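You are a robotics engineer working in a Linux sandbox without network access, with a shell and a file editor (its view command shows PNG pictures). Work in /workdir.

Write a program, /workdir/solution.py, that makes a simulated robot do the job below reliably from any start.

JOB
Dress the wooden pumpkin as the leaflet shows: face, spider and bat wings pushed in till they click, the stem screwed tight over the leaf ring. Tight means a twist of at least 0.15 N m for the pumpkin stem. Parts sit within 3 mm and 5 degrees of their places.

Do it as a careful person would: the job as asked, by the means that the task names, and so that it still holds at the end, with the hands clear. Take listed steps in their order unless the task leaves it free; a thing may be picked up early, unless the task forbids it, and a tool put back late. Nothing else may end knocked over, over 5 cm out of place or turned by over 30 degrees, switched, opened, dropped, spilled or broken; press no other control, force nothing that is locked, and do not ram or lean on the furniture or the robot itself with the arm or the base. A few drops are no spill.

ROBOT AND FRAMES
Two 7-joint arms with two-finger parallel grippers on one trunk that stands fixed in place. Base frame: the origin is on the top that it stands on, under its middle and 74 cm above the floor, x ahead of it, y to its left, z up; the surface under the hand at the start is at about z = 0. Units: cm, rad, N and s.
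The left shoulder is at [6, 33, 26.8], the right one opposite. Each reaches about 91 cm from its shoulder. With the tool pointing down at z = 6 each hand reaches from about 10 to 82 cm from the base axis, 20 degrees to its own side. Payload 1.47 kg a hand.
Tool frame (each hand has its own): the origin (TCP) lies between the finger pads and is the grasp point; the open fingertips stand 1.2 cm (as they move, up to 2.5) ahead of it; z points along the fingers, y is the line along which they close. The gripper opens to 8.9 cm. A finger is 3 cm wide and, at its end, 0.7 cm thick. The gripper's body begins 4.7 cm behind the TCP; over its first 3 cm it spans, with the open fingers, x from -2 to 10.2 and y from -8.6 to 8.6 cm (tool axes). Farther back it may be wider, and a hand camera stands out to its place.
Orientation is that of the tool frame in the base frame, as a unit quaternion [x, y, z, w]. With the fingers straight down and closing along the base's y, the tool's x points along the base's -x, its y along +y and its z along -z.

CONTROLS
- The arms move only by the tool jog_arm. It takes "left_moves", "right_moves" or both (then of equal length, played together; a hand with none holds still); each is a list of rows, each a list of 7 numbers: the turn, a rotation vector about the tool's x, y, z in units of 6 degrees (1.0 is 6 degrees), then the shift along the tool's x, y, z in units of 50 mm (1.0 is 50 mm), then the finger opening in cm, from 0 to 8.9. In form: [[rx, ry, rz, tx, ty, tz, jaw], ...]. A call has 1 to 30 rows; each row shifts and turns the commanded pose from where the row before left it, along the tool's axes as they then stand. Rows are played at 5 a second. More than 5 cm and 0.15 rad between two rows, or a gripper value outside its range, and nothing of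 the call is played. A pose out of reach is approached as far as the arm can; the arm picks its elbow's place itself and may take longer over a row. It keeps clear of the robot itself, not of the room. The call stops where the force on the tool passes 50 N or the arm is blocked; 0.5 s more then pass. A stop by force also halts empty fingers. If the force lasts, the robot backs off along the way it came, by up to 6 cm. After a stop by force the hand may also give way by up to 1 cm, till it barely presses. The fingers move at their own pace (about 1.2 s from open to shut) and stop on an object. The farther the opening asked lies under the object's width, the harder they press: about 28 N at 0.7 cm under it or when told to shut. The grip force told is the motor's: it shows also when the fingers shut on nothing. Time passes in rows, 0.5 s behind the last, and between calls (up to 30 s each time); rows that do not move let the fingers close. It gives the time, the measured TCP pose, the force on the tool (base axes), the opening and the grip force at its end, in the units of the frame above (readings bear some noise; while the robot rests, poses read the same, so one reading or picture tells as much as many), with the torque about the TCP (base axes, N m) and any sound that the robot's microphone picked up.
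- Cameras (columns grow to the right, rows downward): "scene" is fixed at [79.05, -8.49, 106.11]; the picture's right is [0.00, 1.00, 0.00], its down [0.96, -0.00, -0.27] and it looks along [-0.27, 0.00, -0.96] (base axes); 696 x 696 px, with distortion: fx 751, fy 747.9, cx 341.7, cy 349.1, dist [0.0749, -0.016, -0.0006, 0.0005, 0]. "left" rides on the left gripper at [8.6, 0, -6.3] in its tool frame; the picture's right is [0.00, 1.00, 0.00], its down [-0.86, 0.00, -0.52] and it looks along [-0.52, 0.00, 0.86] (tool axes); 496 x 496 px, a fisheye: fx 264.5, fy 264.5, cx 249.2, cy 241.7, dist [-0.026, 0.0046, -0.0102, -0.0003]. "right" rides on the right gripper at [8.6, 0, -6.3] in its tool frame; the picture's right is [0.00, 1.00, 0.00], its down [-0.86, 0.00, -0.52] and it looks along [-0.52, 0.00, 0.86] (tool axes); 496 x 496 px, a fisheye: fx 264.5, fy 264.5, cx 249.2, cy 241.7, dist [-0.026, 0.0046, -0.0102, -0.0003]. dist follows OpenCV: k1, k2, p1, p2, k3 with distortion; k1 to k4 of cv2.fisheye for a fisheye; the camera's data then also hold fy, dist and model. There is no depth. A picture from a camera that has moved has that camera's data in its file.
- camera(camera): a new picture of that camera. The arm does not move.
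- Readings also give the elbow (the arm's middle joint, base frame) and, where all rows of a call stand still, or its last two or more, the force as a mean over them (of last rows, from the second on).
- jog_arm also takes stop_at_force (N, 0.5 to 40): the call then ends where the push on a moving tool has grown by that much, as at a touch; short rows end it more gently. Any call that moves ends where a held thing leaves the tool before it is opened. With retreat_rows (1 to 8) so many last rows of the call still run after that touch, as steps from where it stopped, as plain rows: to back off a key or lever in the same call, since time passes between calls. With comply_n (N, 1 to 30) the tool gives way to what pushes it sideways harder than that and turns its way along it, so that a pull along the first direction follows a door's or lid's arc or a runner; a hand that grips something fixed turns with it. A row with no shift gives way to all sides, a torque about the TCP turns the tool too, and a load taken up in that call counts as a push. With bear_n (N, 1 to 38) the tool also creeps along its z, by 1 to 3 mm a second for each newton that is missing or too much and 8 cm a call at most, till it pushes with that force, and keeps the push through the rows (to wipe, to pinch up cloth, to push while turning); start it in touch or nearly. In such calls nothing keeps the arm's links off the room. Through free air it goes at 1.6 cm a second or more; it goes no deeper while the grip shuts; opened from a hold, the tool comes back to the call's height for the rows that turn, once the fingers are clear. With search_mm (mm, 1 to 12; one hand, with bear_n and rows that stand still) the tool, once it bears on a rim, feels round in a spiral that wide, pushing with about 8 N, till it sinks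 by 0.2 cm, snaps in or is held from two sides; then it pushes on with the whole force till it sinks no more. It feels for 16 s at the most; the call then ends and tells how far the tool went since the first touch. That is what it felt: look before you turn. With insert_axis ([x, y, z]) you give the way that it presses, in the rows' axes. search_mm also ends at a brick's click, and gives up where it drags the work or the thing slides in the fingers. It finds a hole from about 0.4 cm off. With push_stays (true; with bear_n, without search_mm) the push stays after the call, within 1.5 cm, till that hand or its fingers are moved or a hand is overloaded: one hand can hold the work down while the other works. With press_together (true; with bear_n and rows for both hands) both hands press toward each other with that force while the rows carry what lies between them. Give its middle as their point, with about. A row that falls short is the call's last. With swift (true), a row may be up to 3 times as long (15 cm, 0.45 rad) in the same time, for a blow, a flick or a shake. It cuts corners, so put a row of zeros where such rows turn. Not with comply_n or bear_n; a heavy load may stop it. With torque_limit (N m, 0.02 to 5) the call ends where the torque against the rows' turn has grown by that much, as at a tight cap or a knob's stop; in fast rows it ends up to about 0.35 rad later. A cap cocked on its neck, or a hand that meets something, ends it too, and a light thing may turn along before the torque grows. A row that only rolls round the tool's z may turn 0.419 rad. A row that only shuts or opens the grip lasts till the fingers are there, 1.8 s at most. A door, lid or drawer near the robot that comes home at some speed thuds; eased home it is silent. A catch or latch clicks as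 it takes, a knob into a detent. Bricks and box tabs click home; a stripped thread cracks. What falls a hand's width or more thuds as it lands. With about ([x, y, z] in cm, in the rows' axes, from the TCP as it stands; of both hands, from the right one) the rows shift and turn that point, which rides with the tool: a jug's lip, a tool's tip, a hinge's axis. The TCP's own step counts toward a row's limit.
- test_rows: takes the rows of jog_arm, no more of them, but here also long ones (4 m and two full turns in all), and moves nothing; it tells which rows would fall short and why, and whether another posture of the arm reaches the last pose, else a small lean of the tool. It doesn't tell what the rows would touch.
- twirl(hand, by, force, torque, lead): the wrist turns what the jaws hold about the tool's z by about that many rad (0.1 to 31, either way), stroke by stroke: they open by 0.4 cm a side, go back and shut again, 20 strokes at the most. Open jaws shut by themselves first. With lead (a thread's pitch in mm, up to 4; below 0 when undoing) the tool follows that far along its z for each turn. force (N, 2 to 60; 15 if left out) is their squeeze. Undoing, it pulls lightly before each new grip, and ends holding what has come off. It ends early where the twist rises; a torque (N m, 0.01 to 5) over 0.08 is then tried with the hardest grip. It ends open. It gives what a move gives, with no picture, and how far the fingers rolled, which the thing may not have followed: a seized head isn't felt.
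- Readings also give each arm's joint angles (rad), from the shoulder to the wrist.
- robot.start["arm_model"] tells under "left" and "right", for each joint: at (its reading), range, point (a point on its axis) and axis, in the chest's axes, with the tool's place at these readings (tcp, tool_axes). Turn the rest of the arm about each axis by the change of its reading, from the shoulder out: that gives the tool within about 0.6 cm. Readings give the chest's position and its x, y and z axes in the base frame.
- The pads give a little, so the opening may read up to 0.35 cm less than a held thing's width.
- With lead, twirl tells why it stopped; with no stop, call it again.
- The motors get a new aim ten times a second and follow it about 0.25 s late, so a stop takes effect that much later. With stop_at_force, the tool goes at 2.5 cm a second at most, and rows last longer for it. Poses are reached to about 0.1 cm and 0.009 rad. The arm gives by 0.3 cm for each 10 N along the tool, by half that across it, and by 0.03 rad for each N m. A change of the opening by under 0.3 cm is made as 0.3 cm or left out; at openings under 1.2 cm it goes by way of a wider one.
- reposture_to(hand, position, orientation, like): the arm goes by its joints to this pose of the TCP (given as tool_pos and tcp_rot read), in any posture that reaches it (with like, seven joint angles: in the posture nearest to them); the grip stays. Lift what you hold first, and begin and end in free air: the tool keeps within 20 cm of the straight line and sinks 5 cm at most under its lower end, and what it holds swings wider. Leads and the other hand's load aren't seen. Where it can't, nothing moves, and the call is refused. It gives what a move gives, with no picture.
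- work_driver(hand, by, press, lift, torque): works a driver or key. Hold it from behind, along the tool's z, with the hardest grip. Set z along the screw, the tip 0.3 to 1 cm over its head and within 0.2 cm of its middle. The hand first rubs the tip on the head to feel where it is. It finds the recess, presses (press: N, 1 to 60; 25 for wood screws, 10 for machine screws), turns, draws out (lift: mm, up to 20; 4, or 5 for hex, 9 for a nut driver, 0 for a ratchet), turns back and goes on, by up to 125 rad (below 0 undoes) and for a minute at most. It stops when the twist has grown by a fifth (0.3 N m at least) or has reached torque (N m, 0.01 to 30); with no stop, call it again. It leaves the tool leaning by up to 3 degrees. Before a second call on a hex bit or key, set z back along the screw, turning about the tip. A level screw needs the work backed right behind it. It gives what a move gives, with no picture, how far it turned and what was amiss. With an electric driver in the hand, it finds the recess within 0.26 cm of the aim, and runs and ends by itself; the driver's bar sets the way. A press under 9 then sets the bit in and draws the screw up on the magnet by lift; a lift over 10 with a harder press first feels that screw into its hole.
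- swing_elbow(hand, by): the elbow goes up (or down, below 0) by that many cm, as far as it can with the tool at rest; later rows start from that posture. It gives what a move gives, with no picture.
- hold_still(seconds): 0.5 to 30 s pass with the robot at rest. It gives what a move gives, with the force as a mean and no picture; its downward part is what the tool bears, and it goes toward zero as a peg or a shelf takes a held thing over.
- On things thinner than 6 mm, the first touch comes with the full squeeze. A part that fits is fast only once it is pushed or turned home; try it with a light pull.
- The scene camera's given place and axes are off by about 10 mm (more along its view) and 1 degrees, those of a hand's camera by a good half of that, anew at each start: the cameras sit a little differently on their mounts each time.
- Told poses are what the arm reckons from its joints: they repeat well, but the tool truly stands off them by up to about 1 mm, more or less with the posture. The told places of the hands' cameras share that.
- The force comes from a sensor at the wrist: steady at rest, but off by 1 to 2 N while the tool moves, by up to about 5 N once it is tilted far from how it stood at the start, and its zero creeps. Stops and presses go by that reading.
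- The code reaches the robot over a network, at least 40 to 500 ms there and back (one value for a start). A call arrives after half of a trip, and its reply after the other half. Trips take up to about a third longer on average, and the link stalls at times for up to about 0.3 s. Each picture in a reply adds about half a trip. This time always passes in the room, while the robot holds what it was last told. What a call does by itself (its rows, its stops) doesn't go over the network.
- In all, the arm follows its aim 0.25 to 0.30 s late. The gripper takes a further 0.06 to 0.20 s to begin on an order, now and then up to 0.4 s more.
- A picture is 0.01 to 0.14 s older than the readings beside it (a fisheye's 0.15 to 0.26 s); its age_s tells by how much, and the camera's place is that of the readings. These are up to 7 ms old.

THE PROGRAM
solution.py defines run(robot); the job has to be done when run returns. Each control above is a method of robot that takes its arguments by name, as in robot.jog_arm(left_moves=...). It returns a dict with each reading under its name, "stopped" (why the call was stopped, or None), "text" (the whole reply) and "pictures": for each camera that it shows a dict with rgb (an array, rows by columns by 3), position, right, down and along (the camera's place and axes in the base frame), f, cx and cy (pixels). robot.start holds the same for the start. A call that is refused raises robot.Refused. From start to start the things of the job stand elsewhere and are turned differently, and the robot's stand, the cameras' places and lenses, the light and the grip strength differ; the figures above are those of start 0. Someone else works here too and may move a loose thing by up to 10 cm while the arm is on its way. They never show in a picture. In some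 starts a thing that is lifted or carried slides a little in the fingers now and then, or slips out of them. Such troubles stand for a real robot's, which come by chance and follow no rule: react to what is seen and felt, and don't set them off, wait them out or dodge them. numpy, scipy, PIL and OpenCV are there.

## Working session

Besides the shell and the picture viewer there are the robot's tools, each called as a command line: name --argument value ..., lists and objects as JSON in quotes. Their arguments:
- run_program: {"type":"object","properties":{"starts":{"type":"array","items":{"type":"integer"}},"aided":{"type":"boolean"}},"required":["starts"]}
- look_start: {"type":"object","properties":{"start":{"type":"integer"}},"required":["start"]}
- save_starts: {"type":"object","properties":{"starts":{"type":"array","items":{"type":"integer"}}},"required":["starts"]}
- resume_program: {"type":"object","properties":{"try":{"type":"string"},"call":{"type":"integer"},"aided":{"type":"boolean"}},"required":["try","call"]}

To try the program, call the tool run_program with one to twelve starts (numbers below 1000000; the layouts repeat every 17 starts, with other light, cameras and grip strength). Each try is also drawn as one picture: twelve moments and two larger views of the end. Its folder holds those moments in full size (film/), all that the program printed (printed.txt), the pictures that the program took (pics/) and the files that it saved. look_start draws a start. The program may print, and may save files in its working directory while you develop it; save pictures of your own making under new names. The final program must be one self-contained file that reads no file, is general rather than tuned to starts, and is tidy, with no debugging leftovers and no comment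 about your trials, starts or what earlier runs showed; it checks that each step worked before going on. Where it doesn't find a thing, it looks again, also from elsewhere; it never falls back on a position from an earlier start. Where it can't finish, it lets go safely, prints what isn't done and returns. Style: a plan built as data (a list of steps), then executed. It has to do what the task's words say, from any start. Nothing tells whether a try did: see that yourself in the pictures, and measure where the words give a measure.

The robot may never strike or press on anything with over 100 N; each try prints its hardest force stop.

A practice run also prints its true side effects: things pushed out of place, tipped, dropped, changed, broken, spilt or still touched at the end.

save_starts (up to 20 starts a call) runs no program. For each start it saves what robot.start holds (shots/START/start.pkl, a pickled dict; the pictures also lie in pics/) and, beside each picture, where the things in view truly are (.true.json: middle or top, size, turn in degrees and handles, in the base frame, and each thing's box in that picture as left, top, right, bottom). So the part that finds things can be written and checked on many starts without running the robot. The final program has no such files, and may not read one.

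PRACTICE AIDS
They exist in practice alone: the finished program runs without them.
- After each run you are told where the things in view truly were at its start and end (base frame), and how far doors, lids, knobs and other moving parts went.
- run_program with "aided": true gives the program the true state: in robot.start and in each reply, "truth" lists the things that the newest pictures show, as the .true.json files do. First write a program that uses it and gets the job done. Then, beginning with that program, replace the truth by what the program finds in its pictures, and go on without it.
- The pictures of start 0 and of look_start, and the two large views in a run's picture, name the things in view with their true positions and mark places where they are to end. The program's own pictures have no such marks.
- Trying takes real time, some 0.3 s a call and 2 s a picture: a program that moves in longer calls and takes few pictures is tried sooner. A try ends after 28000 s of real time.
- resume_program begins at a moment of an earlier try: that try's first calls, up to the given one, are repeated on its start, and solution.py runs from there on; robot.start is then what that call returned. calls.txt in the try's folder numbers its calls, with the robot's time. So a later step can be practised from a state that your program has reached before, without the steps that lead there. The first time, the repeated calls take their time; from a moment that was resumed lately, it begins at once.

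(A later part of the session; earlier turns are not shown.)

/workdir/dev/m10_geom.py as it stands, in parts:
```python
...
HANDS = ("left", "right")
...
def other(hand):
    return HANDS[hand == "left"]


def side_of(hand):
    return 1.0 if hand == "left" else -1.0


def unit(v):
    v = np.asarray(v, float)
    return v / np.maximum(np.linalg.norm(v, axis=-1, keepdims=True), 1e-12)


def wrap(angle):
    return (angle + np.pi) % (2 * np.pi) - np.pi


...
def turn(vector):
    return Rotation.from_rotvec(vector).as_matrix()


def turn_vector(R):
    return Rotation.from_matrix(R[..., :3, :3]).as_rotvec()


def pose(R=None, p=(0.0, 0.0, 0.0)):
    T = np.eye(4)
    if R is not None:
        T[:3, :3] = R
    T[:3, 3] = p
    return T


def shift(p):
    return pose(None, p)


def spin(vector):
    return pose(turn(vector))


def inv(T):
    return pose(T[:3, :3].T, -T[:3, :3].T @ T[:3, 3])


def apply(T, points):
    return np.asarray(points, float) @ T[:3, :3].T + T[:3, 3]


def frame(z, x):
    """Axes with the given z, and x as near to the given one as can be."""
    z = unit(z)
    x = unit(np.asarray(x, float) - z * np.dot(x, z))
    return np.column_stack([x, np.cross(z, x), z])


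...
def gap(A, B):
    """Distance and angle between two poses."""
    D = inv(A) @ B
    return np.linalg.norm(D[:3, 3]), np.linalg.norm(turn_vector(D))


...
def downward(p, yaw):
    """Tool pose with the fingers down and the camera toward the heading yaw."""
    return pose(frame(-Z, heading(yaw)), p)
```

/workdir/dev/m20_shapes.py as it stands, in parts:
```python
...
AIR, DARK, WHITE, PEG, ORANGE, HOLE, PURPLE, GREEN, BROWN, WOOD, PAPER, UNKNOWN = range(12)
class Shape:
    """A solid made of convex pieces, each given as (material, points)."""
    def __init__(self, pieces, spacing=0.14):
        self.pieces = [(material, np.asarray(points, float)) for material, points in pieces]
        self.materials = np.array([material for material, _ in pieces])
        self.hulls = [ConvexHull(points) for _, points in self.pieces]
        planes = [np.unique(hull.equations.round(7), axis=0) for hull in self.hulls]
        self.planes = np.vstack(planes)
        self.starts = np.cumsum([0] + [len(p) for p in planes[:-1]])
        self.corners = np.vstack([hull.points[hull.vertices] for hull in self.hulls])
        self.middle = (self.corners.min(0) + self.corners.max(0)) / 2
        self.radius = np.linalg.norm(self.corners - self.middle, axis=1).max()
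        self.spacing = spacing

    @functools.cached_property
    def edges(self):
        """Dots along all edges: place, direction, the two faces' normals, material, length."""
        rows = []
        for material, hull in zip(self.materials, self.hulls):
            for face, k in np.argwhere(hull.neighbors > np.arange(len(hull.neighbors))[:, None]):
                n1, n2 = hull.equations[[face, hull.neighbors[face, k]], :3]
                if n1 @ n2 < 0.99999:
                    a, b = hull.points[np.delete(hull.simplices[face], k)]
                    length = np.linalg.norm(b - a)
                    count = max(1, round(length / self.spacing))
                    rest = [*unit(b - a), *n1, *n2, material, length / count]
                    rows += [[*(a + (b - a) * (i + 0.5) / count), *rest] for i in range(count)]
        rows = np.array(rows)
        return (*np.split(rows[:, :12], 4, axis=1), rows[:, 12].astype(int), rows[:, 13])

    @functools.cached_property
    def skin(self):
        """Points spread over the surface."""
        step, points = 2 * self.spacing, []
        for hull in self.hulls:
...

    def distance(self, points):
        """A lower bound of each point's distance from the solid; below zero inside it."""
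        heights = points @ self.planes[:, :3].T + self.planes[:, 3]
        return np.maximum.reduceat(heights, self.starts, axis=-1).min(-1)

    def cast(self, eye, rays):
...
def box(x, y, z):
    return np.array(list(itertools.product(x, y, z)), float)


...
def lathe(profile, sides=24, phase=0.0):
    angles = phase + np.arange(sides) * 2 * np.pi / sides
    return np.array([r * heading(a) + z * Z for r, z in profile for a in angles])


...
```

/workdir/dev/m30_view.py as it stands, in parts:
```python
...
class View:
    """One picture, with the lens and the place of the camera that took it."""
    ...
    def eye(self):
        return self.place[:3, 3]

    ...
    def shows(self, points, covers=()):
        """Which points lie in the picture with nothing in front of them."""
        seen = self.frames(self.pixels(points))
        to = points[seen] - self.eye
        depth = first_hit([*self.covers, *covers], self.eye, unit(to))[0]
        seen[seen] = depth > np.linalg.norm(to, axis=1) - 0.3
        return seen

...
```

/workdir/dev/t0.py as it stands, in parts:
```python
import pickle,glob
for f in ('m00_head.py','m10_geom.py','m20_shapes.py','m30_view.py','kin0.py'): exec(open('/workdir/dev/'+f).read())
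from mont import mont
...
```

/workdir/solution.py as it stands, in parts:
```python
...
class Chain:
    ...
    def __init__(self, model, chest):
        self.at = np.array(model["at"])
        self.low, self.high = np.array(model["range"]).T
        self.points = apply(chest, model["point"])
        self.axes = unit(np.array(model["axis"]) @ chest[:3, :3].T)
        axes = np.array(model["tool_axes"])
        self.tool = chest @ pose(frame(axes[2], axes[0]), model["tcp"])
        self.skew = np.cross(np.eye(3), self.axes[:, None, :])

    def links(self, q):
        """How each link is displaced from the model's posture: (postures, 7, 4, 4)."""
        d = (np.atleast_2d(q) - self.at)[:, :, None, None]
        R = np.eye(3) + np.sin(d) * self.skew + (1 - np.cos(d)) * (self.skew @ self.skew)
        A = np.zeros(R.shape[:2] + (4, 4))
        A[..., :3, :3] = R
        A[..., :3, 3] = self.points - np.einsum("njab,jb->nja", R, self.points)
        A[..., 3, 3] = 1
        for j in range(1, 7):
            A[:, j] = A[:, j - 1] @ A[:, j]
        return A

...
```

View /workdir/v/a.png

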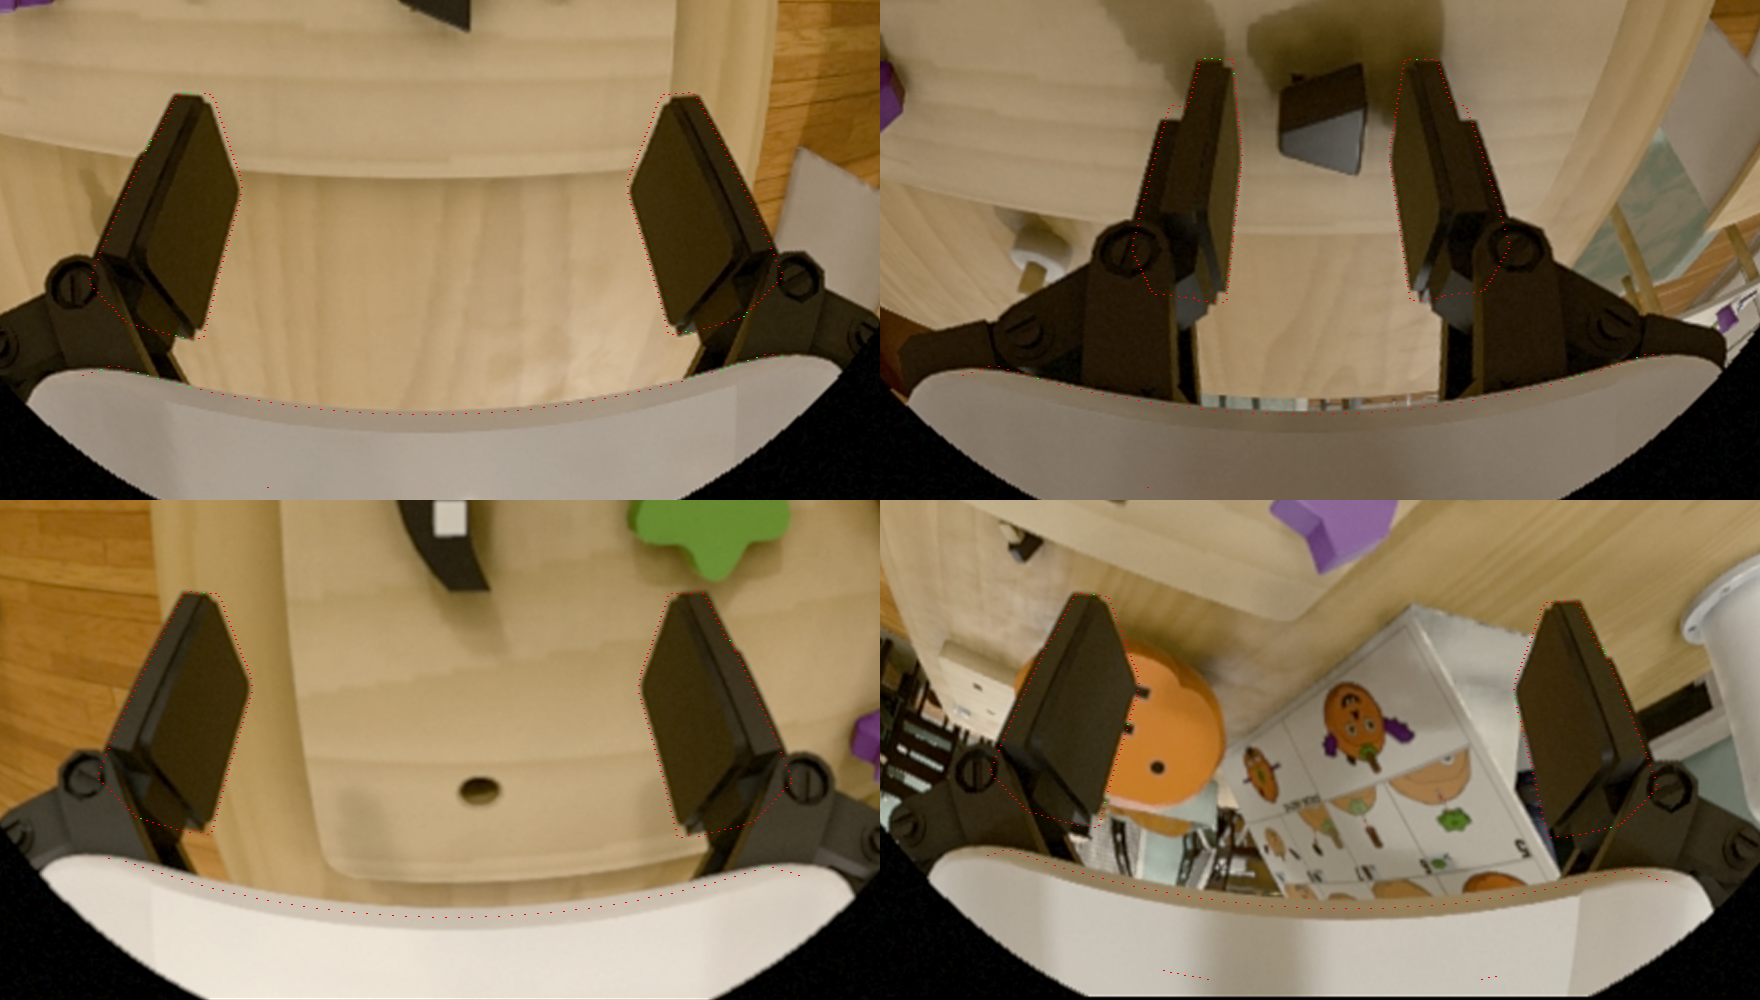

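```bash
cd /workdir/dev && python3 - <<'EOF'
s=open('m20_shapes.py').read()
s=s.replace('''    def distance(self, points):
        """A lower bound of each point's distance from the solid; below zero inside it."""
        heights = points @ self.planes[:, :3].T + self.planes[:, 3]
        return np.maximum.reduceat(heights, self.starts, axis=-1).min(-1)
''','''    @functools.cached_property
    def fences(self):
        """Each piece's faces, with more planes laid against its corners."""
        ways = unit(np.delete(box(*[(-1, 0, 1)] * 3), 13, axis=0))
        faces = np.split(self.planes, self.starts[1:])
        return np.vstack([np.r_[own, np.c_[ways, -(points @ ways.T).max(0)]]
                          for own, (_, points) in zip(faces, self.pieces)]).T.copy()

    def distance(self, points):
        """A close lower bound of each point's distance from the solid; below zero inside it."""
        starts = self.starts + 26 * np.arange(len(self.starts))
        return np.maximum.reduceat(points @ self.fences[:3] + self.fences[3], starts, axis=-1).min(-1)
''')
s+='''

def room_round(solids, centres, radii=0.0, enough=3.0):
    """How far balls stay from the table and from (shape, pose) pairs."""
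    radii = np.broadcast_to(radii, centres.shape[:-1])
    room = np.minimum(centres[..., 2] - radii, enough)
    for shape, T in solids:
        local = (centres - T[:3, 3]) @ T[:3, :3]
        near = (np.abs(local - shape.middle) - shape.half).max(-1) < radii + enough
        if near.any():
            room[near] = np.minimum(room[near], shape.distance(local[near]) - radii[near])
    return room
'''
s=s.replace("        self.radius =","        self.half = self.corners.max(0) - self.middle\n        self.radius =")
open('m20_shapes.py','w').write(s)
EOF
cat > m40_arm.py <<'EOF'
# ---------------------------------------------------------------- arms and hands

WIDE = 8.8
MOUNT = pose(frame([-0.5172, 0.0, 0.8559], Y), (8.6, 0.0, -6.3))
PAD = 1.5


def fingertip(opening):
    """How far the fingertips stand ahead of the TCP."""
    return np.sqrt(5.5 ** 2 - (opening / 2 - 0.9) ** 2) - 3.0


@functools.lru_cache(maxsize=None)
def gripper_in_steps(millimetres):
    h, tip = millimetres / 20, fingertip(millimetres / 10)
    out = min(h + 5.1, 8.7)
    finger = [box((-1.55, 1.55), (h, h + 0.68), (tip - 4.0, tip)),
              box((-0.85, 0.85), (h, h + 1.3), (tip - 4.3, tip - 1.05)),
              np.vstack([box((-1.4, 1.4), (h + 0.2, h + 1.9), (tip - 3.7,)), box((-1.4, 1.4), (0.5, 4.0), (-7.0,)),
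                         box((-0.8, 0.8), (out,), (-3.5 - 0.4 * h, -7.2)), box((-0.8, 0.8), (5.0,), (-8.6,))])]
    body = [np.vstack([box((-2.1, 2.1), (-4.3, 4.3), (-4.6,)), box((-2.2, 2.2), (-5.1, 5.1), (-5.5, -11.0)),
                       lathe([(4.0, -12.0), (4.0, -18.0)], 8)]),
            box((-5.6, -2.5), (-1.7, 1.7), (-11.6, -7.9)),
            apply(MOUNT, box((-1.7, 1.7), (-1.7, 1.7), (-2.9, -1.0))),
            np.vstack([box((3.5,), (-0.6, 0.6), (-12.6, -11.2)), box((9.0,), (-0.6, 0.6), (-9.6, -8.4))])]
    mirrored = [piece * (1, -1, 1) for piece in finger]
    return Shape([(UNKNOWN, piece) for piece in finger + mirrored + body], 0.25)


def gripper(opening):
    return gripper_in_steps(int(round(10 * max(opening, 0.0))))


def hand_balls(opening):
    """Balls (x, y, z, radius) that cover a hand, in its tool frame."""
    h, tip = opening / 2, fingertip(opening)
    half = [(x, h + 0.55, tip - back, 1.15) for x in (-0.85, 0.85) for back in (0.6, 1.9, 3.2)]
    half += [(0, h + 1.6, tip - 5.2, 1.9), (0, min(h + 3.3, 6.8), -5.2 - 0.25 * h, 2.2),
             (0, 3.0, -6.8, 3.0), (0, 0.8, -6.8, 3.0), (0, 1.7, -11.0, 4.1)]
    middle = [(0, 0, -15.5, 5.0), (-4.0, 0, -9.8, 2.8), (9.4, 0, -7.6, 2.6), (6.3, 0, -10.3, 1.8)]
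    return np.vstack([half, np.array(half) * (1, -1, 1, 1), middle])


class Arm:
    """Kinematics and bulk of one arm. All methods work on batches of postures."""

    # Balls round the links of the upright arm: link, x and z from the shoulder, radius.
    BULK = [(1, 0, 0, 9), (1, 0, 9, 7.5), (1, 0, 17, 6), (2, 2, 24, 7), (2, 5.3, 29.3, 9), (3, 0, 35, 8),
            (3, -2.5, 42, 6), (3, -2.5, 48, 5.5), (4, -2.5, 53, 6.5), (4, -2.5, 58, 8), (4, -2.5, 63.5, 8.5),
            (5, -9, 64, 6), (5, -10.1, 68.5, 5)]
    SEEDS = [(0, 0.2, swivel, 1.8, roll, bend, 0) for swivel in (0, -0.8, 0.8)
             for roll, bend in ((0, 1.0), (-1.5, 1.2), (1.5, 1.2), (0, -0.8))]

    def __init__(self, model, chest):
        self.at = np.array(model["at"])
        self.low, self.high = np.array(model["range"]).T
        self.low[3] = 0.45
        self.points = apply(chest, model["point"])
        self.axes = unit(np.array(model["axis"]) @ chest[:3, :3].T)
        self.tool = chest @ pose(frame(model["tool_axes"][2], model["tool_axes"][0]), model["tcp"])
        self.skew = np.cross(np.eye(3), self.axes[:, None, :])
        self.shoulder = self.points[0]
        straight = self.links(np.zeros(7))[0]
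        self.owners = [link for link, *_ in self.BULK]
        self.centres = np.array([apply(inv(straight[k]), self.shoulder + (x, 0, z)) for k, x, z, _ in self.BULK])
        self.radii = np.array([radius for *_, radius in self.BULK], float)

    def links(self, q):
        """How each link is displaced from the model's posture."""
        d = (np.atleast_2d(q) - self.at)[:, :, None, None]
        R = np.eye(3) + np.sin(d) * self.skew + (1 - np.cos(d)) * (self.skew @ self.skew)
        A = np.zeros(R.shape[:2] + (4, 4))
        A[..., :3, :3] = R
        A[..., :3, 3] = self.points - np.einsum("njab,jb->nja", R, self.points)
        A[..., 3, 3] = 1
        for j in range(1, 7):
            A[:, j] = A[:, j - 1] @ A[:, j]
        return A

    def forward(self, q):
        return self.links(q)[:, 6] @ self.tool

    def balls(self, q, hand):
        """Centres and radii of the links' balls followed by the given ones of the hand."""
        A = self.links(q)[:, self.owners + [6] * len(hand)]
        centres = np.vstack([self.centres, apply(self.tool, hand[:, :3])])
        return np.einsum("njab,jb->nja", A[..., :3, :3], centres) + A[..., :3, 3], np.r_[self.radii, hand[:, 3]]

    def strain(self, q):
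        """How awkward postures are, and the slope of that."""
        squeeze = np.maximum(0, 0.6 - (self.high - q)) - np.maximum(0, 0.6 - (q - self.low))
        ease = np.array([0.05, 0.2, 0.5, 0, 0.05, 0, 0])
        flipped = np.minimum(q - 0.3, 0) * np.eye(7)[5]
        return (4 * squeeze ** 2 + ease * q ** 2 + flipped ** 2).sum(-1), 8 * squeeze + 2 * ease * q + 2 * flipped

    def solve(self, goals, q, rounds, relax=0.0, wrapping=False):
        """Postures near q that reach the goals, and whether they do."""
        for _ in range(rounds):
            A = self.links(q)
            T = A[:, 6] @ self.tool
            axes = np.einsum("njab,jb->nja", A[..., :3, :3], self.axes)
            points = np.einsum("njab,jb->nja", A[..., :3, :3], self.points) + A[..., :3, 3]
            Jt = np.concatenate([np.cross(axes, T[:, None, :3, 3] - points) / 30, axes], 2)
            J = Jt.transpose(0, 2, 1)
            miss = np.c_[(goals[..., :3, 3] - T[:, :3, 3]) / 30,
                         turn_vector(goals[..., :3, :3] @ T[:, :3, :3].transpose(0, 2, 1))]
            drift = -relax * self.strain(q)[1][..., None]
            step = (drift + Jt @ np.linalg.solve(J @ Jt + 1e-3 * np.eye(6), miss[..., None] - J @ drift))[..., 0]
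            q = q + step * np.minimum(1, 0.6 / np.maximum(np.abs(step).max(1, keepdims=True), 1e-9))
            if wrapping:
                q = np.c_[np.clip(q, self.low + 0.1, self.high - 0.1)[:, :6], wrap(q[:, 6])]
            else:
                q = np.clip(q, self.low + 0.1, self.high - 0.1)
        return q, np.linalg.norm(miss, axis=1) < 3e-3

    def reach(self, goals, near):
        """Many postures for each of the goals: the goal's number and the posture."""
        seeds = np.tile(np.vstack([self.SEEDS, near]), (len(goals), 1, 1))
        wrists = goals[:, :3, 3] - 24 * goals[:, :3, 2] - self.shoulder
        seeds[:, :-1, 0] = np.arctan2(wrists[:, 1:2], wrists[:, :1]) * np.sign(self.axes[0, 2]) - seeds[:, :-1, 2]
        which = np.repeat(np.arange(len(goals)), seeds.shape[1])
        q = self.solve(goals[which], seeds.reshape(-1, 7), 8, wrapping=True)[0]
        q = self.solve(goals[which], q, 10, relax=0.15)[0]
        q, good = self.solve(goals[which], q, 5)
        return which[good], q[good]
EOF
cat > m50_rig.py <<'EOF'
# ---------------------------------------------------------------- the robot in its room


class Setback(Exception):
    """A step did not work out; it may be tried again."""


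class Thing:
    """Something on the table. While held or fitted, its pose is relative to its carrier."""

    def __init__(self, kind, shape, place):
        self.kind, self.shape, self.pose = kind, shape, place
        self.carrier = None


class Rig:
    """Moves the robot, keeping it clear of the things that it knows of."""

    def __init__(self, robot):
        self.robot = robot
        self.reading = robot.start
        chest = pose(np.array(robot.start["chest axes"]).T, robot.start["chest position"])
        self.arms = {hand: Arm(robot.start["arm_model"][hand], chest) for hand in HANDS}
        self.jaw = dict.fromkeys(HANDS, WIDE)
        self.mount = dict.fromkeys(HANDS, MOUNT)
        self.sightings = {hand: [] for hand in HANDS}
        self.things = []
        self.settled = True
        self.random = np.random.default_rng(0)
        posts = [(0, 0, 6.0, 120)] + [(*arm.shoulder[:2], 7.0, 18) for arm in self.arms.values()]
        self.stand = Shape([(UNKNOWN, lathe([(r, 0), (r, top)], 8) + (x, y, 0)) for x, y, r, top in posts], 2)

    # -- readings

    def call(self, name, **arguments):
        self.reading = getattr(self.robot, name)(**arguments)
        self.settled = name == "hold_still"
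        return self.reading

    def told_tool(self, hand):
        R = Rotation.from_quat(self.reading[f"{hand}_tcp_rot"]).as_matrix()
        return pose(R, self.reading[f"{hand}_tool_pos"])

    def tool(self, hand):
        """The tool's pose, with the readings' offset from the hand camera's place taken out."""
        T = self.told_tool(hand)
        if not self.sightings[hand]:
            return T
        told, seen = np.array(self.sightings[hand][-20:]).transpose(1, 0, 2, 3)
        if np.allclose(T[:3, :3], told[-1, :3, :3], atol=0.003) and gap(T, told[-1])[0] < 0.025:
            return seen[-1]
        lean = turn_vector(seen[:, :3, :3] @ told[:, :3, :3].transpose(0, 2, 1)).mean(0)
        return pose(turn(lean) @ T[:3, :3], T[:3, 3] + (seen - told)[:, :3, 3].mean(0))

    def joints(self, hand):
        return np.array(self.reading[f"{hand}_joint angles"])

    def opening(self, hand):
        return self.reading[f"{hand}_grip_width"]

    def force(self, hand):
        return np.array(self.reading.get(f"{hand}_mean force", self.reading[f"{hand}_contact_force"]))

    def settle(self):
        if not self.settled:
            self.call("hold_still", seconds=0.5)

    def picture(self, camera):
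        self.settle()
        view = View(self.robot.camera(camera=camera)["pictures"][camera])
        if camera in HANDS:
            view.tool = view.told @ inv(MOUNT)
            view.place = view.tool @ self.mount[camera]
            view.opening = self.opening(camera)
            self.sightings[camera].append((self.told_tool(camera), view.tool))
        view.covers = [(gripper(self.opening(hand)), self.tool(hand)) for hand in HANDS]
        return view

    # -- what is where

    def place_of(self, thing):
        if thing.carrier is None:
            return thing.pose
        return (self.tool(thing.carrier) if thing.carrier in HANDS else self.place_of(thing.carrier)) @ thing.pose

    def pass_to(self, thing, carrier):
        place = self.place_of(thing)
        thing.carrier, thing.pose = carrier, np.eye(4)
        thing.pose = inv(self.place_of(thing)) @ place

    def load(self, hand):
        return next((thing for thing in self.things if thing.carrier == hand), None)

    def solids(self, *but):
        return [(thing.shape, self.place_of(thing)) for thing in self.things if thing not in but]

    def bulk(self, hand, opening=None):
        balls = hand_balls(self.opening(hand) if opening is None else opening)
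        load = self.load(hand)
        if load is None:
            return balls
        cells = np.unique(np.round(load.shape.skin / 1.2), axis=0) * 1.2
        return np.vstack([balls, np.c_[apply(load.pose, cells), np.full(len(cells), 0.6)]])

    def room(self, hand, q, balls, partner=None):
        """How far an arm in the postures q stays from the things, from itself and from the other arm."""
        centres, radii = self.arms[hand].balls(q, balls)
        solids = [*self.solids(self.load(hand)), (self.stand, np.eye(4))]
        room = room_round(solids, centres[:, 2:], radii[2:]).min(1)
        partner = self.joints(other(hand)) if partner is None else partner
        theirs, sizes = self.arms[other(hand)].balls(partner, self.bulk(other(hand)))
        apart = cdist(centres.reshape(-1, 3), theirs[0]) - sizes
        room = np.minimum(room, (apart.min(1).reshape(len(centres), -1) - radii).min(1))
        inner, outer = slice(0, 8), slice(len(Arm.BULK) - 2, None)
        own = np.linalg.norm(centres[:, inner, None] - centres[:, None, outer], axis=3)
        return np.minimum(room, (own - radii[inner, None] - radii[outer] + 2.5).min((1, 2)))

    # -- planning

    def postures(self, hand, paths, partner=None):
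        """For each list of tool poses: the cost and the best posture from which the arm can follow it."""
        arm, now = self.arms[hand], self.joints(hand)
        paths = np.array(paths)
        costs, best = np.full(len(paths), np.inf), np.zeros((len(paths), 7))
        which, first = arm.reach(paths[:, 0], now)
        if not len(which):
            return costs, best
        q, worst = first, np.zeros(len(which))
        for k in range(paths.shape[1]):
            q, good = arm.solve(paths[which, k], q, 6 if k else 1)
            room = self.room(hand, q, np.zeros((0, 4)), partner)
            worst = np.maximum(worst, np.where(good & (room > 0.5), arm.strain(q)[0] + 0.2 * (3 - room), np.inf))
        worst += 0.08 * np.abs(first - now).max(1)
        for i in np.argsort(-worst):
            costs[which[i]], best[which[i]] = worst[i], first[i]
        return costs, best

    def route(self, hand, goal, shunned):
        """Postures that lead to the goal through free air."""
        arm, start, balls = self.arms[hand], self.joints(hand), self.bulk(hand)
        ends = np.array([start, goal])
        tools, tight = arm.forward(ends), self.room(hand, ends, balls)
        nodes = [ends]
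        for up, back, aside in ((0, 5, 0), (6, 0, 0), (4, 10, 0), (14, 0, 0), (8, 5, 10), (22, 0, 5), (14, 5, 22)):
            raised = shift((0, aside * side_of(hand), up)) @ tools @ shift(-back * Z)
            nodes.append(arm.solve(raised, ends, 8)[0])
        for end in ends:
            nodes += [[np.r_[0, -0.3, 0, 2.0, 0, 1.4, end[6]]], [np.r_[end[0], -0.2, 0, 1.7, 0, 1.5, end[6]]]]
        mix = self.random.uniform(size=(40, 1))
        nodes.append(mix * start + (1 - mix) * goal + self.random.normal((0, -0.3, 0, -0.2, 0, 0.2, 0), 0.3, (40, 7)))
        nodes = np.vstack(nodes)
        nodes[2:] = np.clip(nodes[2:], arm.low + 0.12, arm.high - 0.12)
        nodes = np.vstack([ends, nodes[2:][self.room(hand, nodes[2:], balls) > 2.0]])

        def passable(i, j):
            count = int(np.abs(nodes[j] - nodes[i]) @ (60, 60, 45, 55, 25, 27, 11) / 2.0) + 3
            share = np.linspace(0, 1, count)[:, None]
            q = nodes[i] * (1 - share) + nodes[j] * share
            tcp = arm.forward(q)[:, :3, 3]
            if tcp[:, 2].min() < tcp[[0, -1], 2].min() - 3 or tcp[:, 0].max() > max(62, *tcp[[0, -1], 0] + 1):
                return False
            if np.linalg.norm(tcp - tcp[0] * (1 - share) - tcp[-1] * share, axis=1).max() > 15:
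                return False
            away = np.linalg.norm(tcp[:, None] - tools[:, :3, 3], axis=2)
            return (self.room(hand, q, balls) > np.minimum(1.5, (tight - 0.25 + 0.15 * away).min(1))).all()

        costs = np.abs(nodes[:, None] - nodes).max(2) + 1.2
        costs[0, 1] = costs[1, 0] = 0 if shunned else costs[0, 1]
        costs *= self.random.uniform(1, 1 + shunned, costs.shape)
        checked = set()
        for _ in range(400):
            before = dijkstra(costs, indices=0, return_predecessors=True)[1]
            if before[1] < 0:
                break
            path = [1]
            while path[0]:
                path.insert(0, before[path[0]])
            for leg in zip(path, path[1:]):
                if leg not in checked and not passable(*leg):
                    costs[leg] = costs[leg[::-1]] = 0
                    break
                checked.add(leg)
            else:
                return nodes[path[1:]]
        raise Setback(f"the {hand} arm finds no free way")

    # -- moving

    def travel(self, hand, goal):
        """Take an arm to a posture."""
        for attempt in range(4):
            try:
                for q in self.route(hand, goal, attempt):
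                    T = self.arms[hand].forward(q)[0]
                    turned = Rotation.from_matrix(T[:3, :3]).as_quat().tolist()
                    if self.call("reposture_to", hand=hand, position=T[:3, 3].tolist(), orientation=turned,
                                 like=q.tolist())["stopped"]:
                        raise Setback(f"the {hand} arm was stopped on its way")
                return
            except self.robot.Refused:
                continue
        raise Setback(f"the {hand} arm refuses every way")

    def go(self, hand, paths, penalties=0.0):
        """Go to the beginning of the easiest of several tool paths; tells which one that is."""
        if not len(paths):
            raise Setback(f"the {hand} hand has no room")
        costs, postures = self.postures(hand, paths)
        costs = costs + penalties + np.where(self.room(hand, postures, self.bulk(hand)) > 0.2, 0, np.inf)
        best = int(np.argmin(costs))
        if not np.isfinite(costs[best]):
            raise Setback(f"the {hand} arm cannot get there")
        self.travel(hand, postures[best])
        return best

    def jog(self, hand, *steps, pace=2.0, spin_pace=0.12, rest=0, **options):
        """Move a tool through steps, each a pose relative to the one before. pace is in cm a row."""
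        rows = []
        for step in steps:
            vector = turn_vector(step)
            count = int(np.ceil(max(np.linalg.norm(step[:3, 3]) / pace, np.linalg.norm(vector) / spin_pace, 1e-6)))
            rows += [[*vector / count / np.radians(6), *turn(-vector * i / count) @ step[:3, 3] / count / 5]
                     for i in range(count)]
        rows = [[*map(float, row), float(self.jaw[hand])] for row in rows + [[0] * 6] * rest]
        for first in range(0, len(rows), 30):
            if self.call("jog_arm", **{f"{hand}_moves": rows[first:first + 30]}, **options)["stopped"]:
                break
        return self.reading

    def glide(self, hand, *goals, **options):
        """Move a tool in straight lines through poses."""
        poses = [self.tool(hand), *goals]
        return self.jog(hand, *[inv(a) @ b for a, b in zip(poses, goals)], **options)

    def set_jaw(self, hand, opening):
        if opening != self.jaw[hand]:
            self.jaw[hand] = opening
            self.jog(hand, rest=1)
        return self.opening(hand)

    def park(self, hand):
        """Bring a hand out of the way of the other."""
        if np.abs(self.joints(hand) - self.parked(hand)).max() > 0.2:
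            self.travel(hand, self.parked(hand))

    def parked(self, hand):
        return np.r_[-0.1, -0.35, 0, 2.15, 0, 1.34, np.clip(self.joints(hand)[6], -2, 2)]
EOF
cat > m00_head.py <<'EOF'
"""Dress the wooden peg pumpkin as its leaflet shows."""

import collections
import functools
import itertools

import cv2
import numpy as np
from scipy import ndimage
from scipy.sparse.csgraph import dijkstra
from scipy.spatial import ConvexHull, cKDTree
from scipy.spatial.distance import cdist
from scipy.spatial.transform import Rotation

EOF
cat > devwrap.py <<'EOF'
import pickle, time, os, traceback
np.set_printoptions(precision=2,suppress=True,linewidth=170)
class Logged:
    def __init__(s,robot):
        s.r=robot; s.log=[]; s.start=dict(robot.start); s.Refused=robot.Refused; s.t0=time.time(); s.n0=0; s.truth=robot.start.get('truth')
        if 'arm_model' not in s.start: s.start['arm_model']=pickle.load(open('/workdir/shots/0/start.pkl','rb'))['arm_model']
    def __getattr__(s,name):
        def f(**k):
            t=time.time()
            try: r=getattr(s.r,name)(**k)
            except s.Refused as e:
                dbg('REFUSED',name,e); s.log.append(('refused',k,{},0)); raise
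            s.log.append((name,k,r,time.time()-t))
            if r.get('truth') and name=='camera': s.truth=r['truth']
            extra=[l for l in r['text'].split('\n') if l and not l.startswith(('left_','right_','chest','clock','taken')) and 'allow a turn' not in l]
            if extra: dbg('   <%s>'%name,' | '.join(extra).replace("; the commanded pose now lies on the row's line, as far along as the tool got",''))
            return r
        return f
    def n(s): return s.n0+sum(l[0]!='refused' for l in s.log)
    def save(s):
        pickle.dump([('start',{},s.start,0)]+s.log,open('log.pkl','wb'))
        print('real %.0f s, in calls %.0f s, pictures %d'%(time.time()-s.t0,sum(l[3] for l in s.log),sum(l[0]=='camera' for l in s.log)))
ROBOT=None
def dbg(*a):
    with open('dbg.txt','a') as f: print('[%d]'%(ROBOT.n() if ROBOT else 0),*[('%.2f'%x if isinstance(x,float) else x) for x in a],file=f)
def p6(T): return np.r_[T[:3,3],np.degrees(turn_vector(T))]
EOF
cat > e6.py <<'EOF'
SURVEY=[((46,36,27),-90,0,WIDE),((52,34,24),0,0,WIDE),((50,22,24),90,0,WIDE),((48,12,27),10,-10,3.0),((47,20,20),-70,-25,3.0),((50,24,20),140,-25,WIDE)]
def run(robot):
    global ROBOT
    ROBOT=robot=Logged(robot); rig=Rig(robot)
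    try:
        rig.things=[Thing('unknown',Shape([(UNKNOWN,box((10,28),(-34,34),(0,27))),(UNKNOWN,box((10,80),(-70,70),(0,14.5)))],2),np.eye(4))]
        for h in HANDS: rig.park(h)
        rig.picture('scene')
        for h in HANDS:
            s=side_of(h)
            for (x,y,z),yaw,lean,w in SURVEY:
                rig.go(h,[[downward((x,s*y,z),s*np.radians(yaw))@spin(-Y*np.radians(lean))]])
                rig.set_jaw(h,w); rig.picture(h)
            rig.park(h)
    finally: robot.save()
EOF
cat m00_head.py m10_geom.py m20_shapes.py m30_view.py m40_arm.py m50_rig.py devwrap.py e6.py > ../solution.py
```

```text
(no output)
```

run_program --starts '[0]' --aided true

```text
start 0: the program ran to its end; ended at 76 s after 48 calls; force stops 0; side effects: none; picture: runs/007_start0/film.png
truly, at the start (base frame, cm): wooden pumpkin middle [52.5, -3.6, 7.1], turned 76.0 degrees; pumpkin leaf ring middle [53.0, 18.5, 2.7], turned 90.0 degrees; pumpkin nose middle [57.7, -32.1, 2.1], turned 92.0 degrees; pumpkin mouth middle [29.8, 20.8, 1.2], turned 87.0 degrees; pumpkin eye middle [36.6, -24.4, 1.1], turned 163.0 degrees; pumpkin eye middle [65.3, 12.0, 1.5], turned 118.0 degrees; pumpkin stem middle [44.5, 18.5, 4.0], turned 90.0 degrees; toy spider middle [54.3, -45.3, 1.3], turned 65.0 degrees; bat wing middle [44.3, -32.6, 4.9], turned 92.0 degrees; bat wing middle [43.1, 28.5, 4.9], turned 90.0 degrees; pumpkin leaflet middle [23.3, -4.8, 13.3], turned 90.0 degrees; right pumpkin parts board middle [52.0, 23.0, 1.1], turned 90.0 degrees; left pumpkin parts board middle [51.6, -27.8, 1.1], turned 92.0 degrees
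truly, at the end (base frame, cm): wooden pumpkin middle [52.5, -3.6, 7.1], turned 76.0 degrees; pumpkin leaf ring middle [53.0, 18.5, 2.7], turned 90.0 degrees; pumpkin nose middle [57.7, -32.1, 2.1], turned 92.0 degrees; pumpkin mouth middle [29.8, 20.8, 1.2], turned 87.0 degrees; pumpkin eye middle [36.6, -24.4, 1.1], turned 163.0 degrees; pumpkin eye middle [65.3, 12.0, 1.5], turned 118.0 degrees; pumpkin stem middle [44.5, 18.5, 4.0], turned 90.0 degrees; toy spider middle [54.3, -45.3, 1.3], turned 65.0 degrees; bat wing middle [44.3, -32.6, 4.9], turned 92.0 degrees; bat wing middle [43.1, 28.5, 4.9], turned 90.0 degrees; orange t-shirt middle [33.3, 49.2, 3.3], its own corners (two of the hem, then the upper outer ends) [[38.8, 52.3, 0.6], [37.7, 45.7, 0.6], [35.2, 40.8, 0.8], [30.5, 51.6, 0.5]], the middle of its top edge [33.3, 43.0, 3.1], 21% lying open; small laundry bin middle [34.5, 48.5, 3.8], turned 90.0 degrees; left pumpkin parts board middle [51.6, -27.8, 1.1], turned 92.0 degrees; right pumpkin parts board middle [52.0, 23.0, 1.1], turned 90.0 degrees; pumpkin leaflet middle [23.3, -4.8, 13.3], turned 90.0 degrees
real 74 s, in calls 73 s, pictures 13
```

```bash
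cd /workdir && ls -la . dev runs runs/007*
```

```text
.:
total 76
drwxr-xr-x  8 agent agent  4096 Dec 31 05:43 .
drwxr-xr-x 22 root  root   4096 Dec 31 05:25 ..
drwxr-xr-x  2 agent agent  4096 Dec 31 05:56 dev
drwxr-xr-x  2 agent agent  4096 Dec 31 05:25 pics
drwxr-xr-x  8 agent agent  4096 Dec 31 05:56 runs
drwxr-xr-x 19 agent agent  4096 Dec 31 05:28 shots
-rw-r--r--  1 agent agent 39806 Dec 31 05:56 solution.py
drwxr-xr-x  3 agent agent  4096 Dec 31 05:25 start0
drwxr-xr-x  2 agent agent  4096 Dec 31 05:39 v

dev:
total 160
drwxr-xr-x 2 agent agent  4096 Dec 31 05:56 .
drwxr-xr-x 8 agent agent  4096 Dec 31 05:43 ..
-rw-r--r-- 1 agent agent  1801 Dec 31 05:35 a1.py
-rw-r--r-- 1 agent agent   364 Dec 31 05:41 a2.py
-rw-r--r-- 1 agent agent   255 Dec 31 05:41 a3.py
-rw-r--r-- 1 agent agent  1598 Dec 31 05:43 a4.py
-rw-r--r-- 1 agent agent   727 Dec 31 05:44 a5.py
-rw-r--r-- 1 agent agent   394 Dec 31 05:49 a6.py
-rw-r--r-- 1 agent agent   893 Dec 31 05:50 a7.py
-rw-r--r-- 1 agent agent  1600 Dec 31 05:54 a8.py
-rw-r--r-- 1 agent agent   895 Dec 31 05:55 a9.py
-rw-r--r-- 1 agent agent  2446 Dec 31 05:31 base0.py
-rw-r--r-- 1 agent agent   293 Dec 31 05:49 c13.pkl
-rw-r--r-- 1 agent agent  2061 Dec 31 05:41 cal0.py
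-rw-r--r-- 1 agent agent  1608 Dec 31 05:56 devwrap.py
-rw-r--r-- 1 agent agent   683 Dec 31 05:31 e1.py
-rw-r--r-- 1 agent agent  1218 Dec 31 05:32 e2.py
-rw-r--r-- 1 agent agent  1346 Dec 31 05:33 e3.py
-rw-r--r-- 1 agent agent  1544 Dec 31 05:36 e4.py
-rw-r--r-- 1 agent agent  2221 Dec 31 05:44 e5.py
-rw-r--r-- 1 agent agent   733 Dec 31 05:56 e6.py
-rw-r--r-- 1 agent agent    45 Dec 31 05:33 head0.py
-rw-r--r-- 1 agent agent  1232 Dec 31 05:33 k0.py
-rw-r--r-- 1 agent agent  3504 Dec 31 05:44 kin0.py
-rw-r--r-- 1 agent agent   343 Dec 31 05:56 m00_head.py
-rw-r--r-- 1 agent agent  1947 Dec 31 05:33 m10_geom.py
-rw-r--r-- 1 agent agent  5285 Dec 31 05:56 m20_shapes.py
-rw-r--r-- 1 agent agent 11715 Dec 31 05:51 m30_view.py
-rw-r--r-- 1 agent agent  6684 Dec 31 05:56 m40_arm.py
-rw-r--r-- 1 agent agent 11491 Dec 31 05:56 m50_rig.py
-rw-r--r-- 1 agent agent   642 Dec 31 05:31 mont.py
-rw-r--r-- 1 agent agent  4222 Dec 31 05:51 t0.py
-rw-r--r-- 1 agent agent  2513 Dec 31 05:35 view0.py

runs:
total 32
drwxr-xr-x 8 agent agent 4096 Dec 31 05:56 .
drwxr-xr-x 8 agent agent 4096 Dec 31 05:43 ..
drwxr-xr-x 4 agent agent 4096 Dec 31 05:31 002_start2
drwxr-xr-x 4 agent agent 4096 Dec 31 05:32 003_start2
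drwxr-xr-x 4 agent agent 4096 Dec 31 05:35 004_start8
drwxr-xr-x 4 agent agent 4096 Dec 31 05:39 005_start8
drwxr-xr-x 4 agent agent 4096 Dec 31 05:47 006_start13
drwxr-xr-x 4 agent agent 4096 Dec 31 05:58 007_start0

runs/007_start0:
total 14196
drwxr-xr-x 4 agent agent     4096 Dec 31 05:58 .
drwxr-xr-x 8 agent agent     4096 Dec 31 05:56 ..
-rw-r--r-- 1 agent agent      964 Jan  1  1970 calls.txt
drwxr-xr-x 2 agent agent     4096 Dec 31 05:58 film
-rw-r--r-- 1 agent agent  1029551 Jan  1  1970 film.png
-rw-r--r-- 1 agent agent 13437727 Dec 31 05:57 log.pkl
drwxr-xr-x 2 agent agent     4096 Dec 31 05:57 pics
-rw-r--r-- 1 agent agent       38 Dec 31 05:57 printed.txt
-rw-r--r-- 1 agent agent    39806 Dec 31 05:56 solution.py
```

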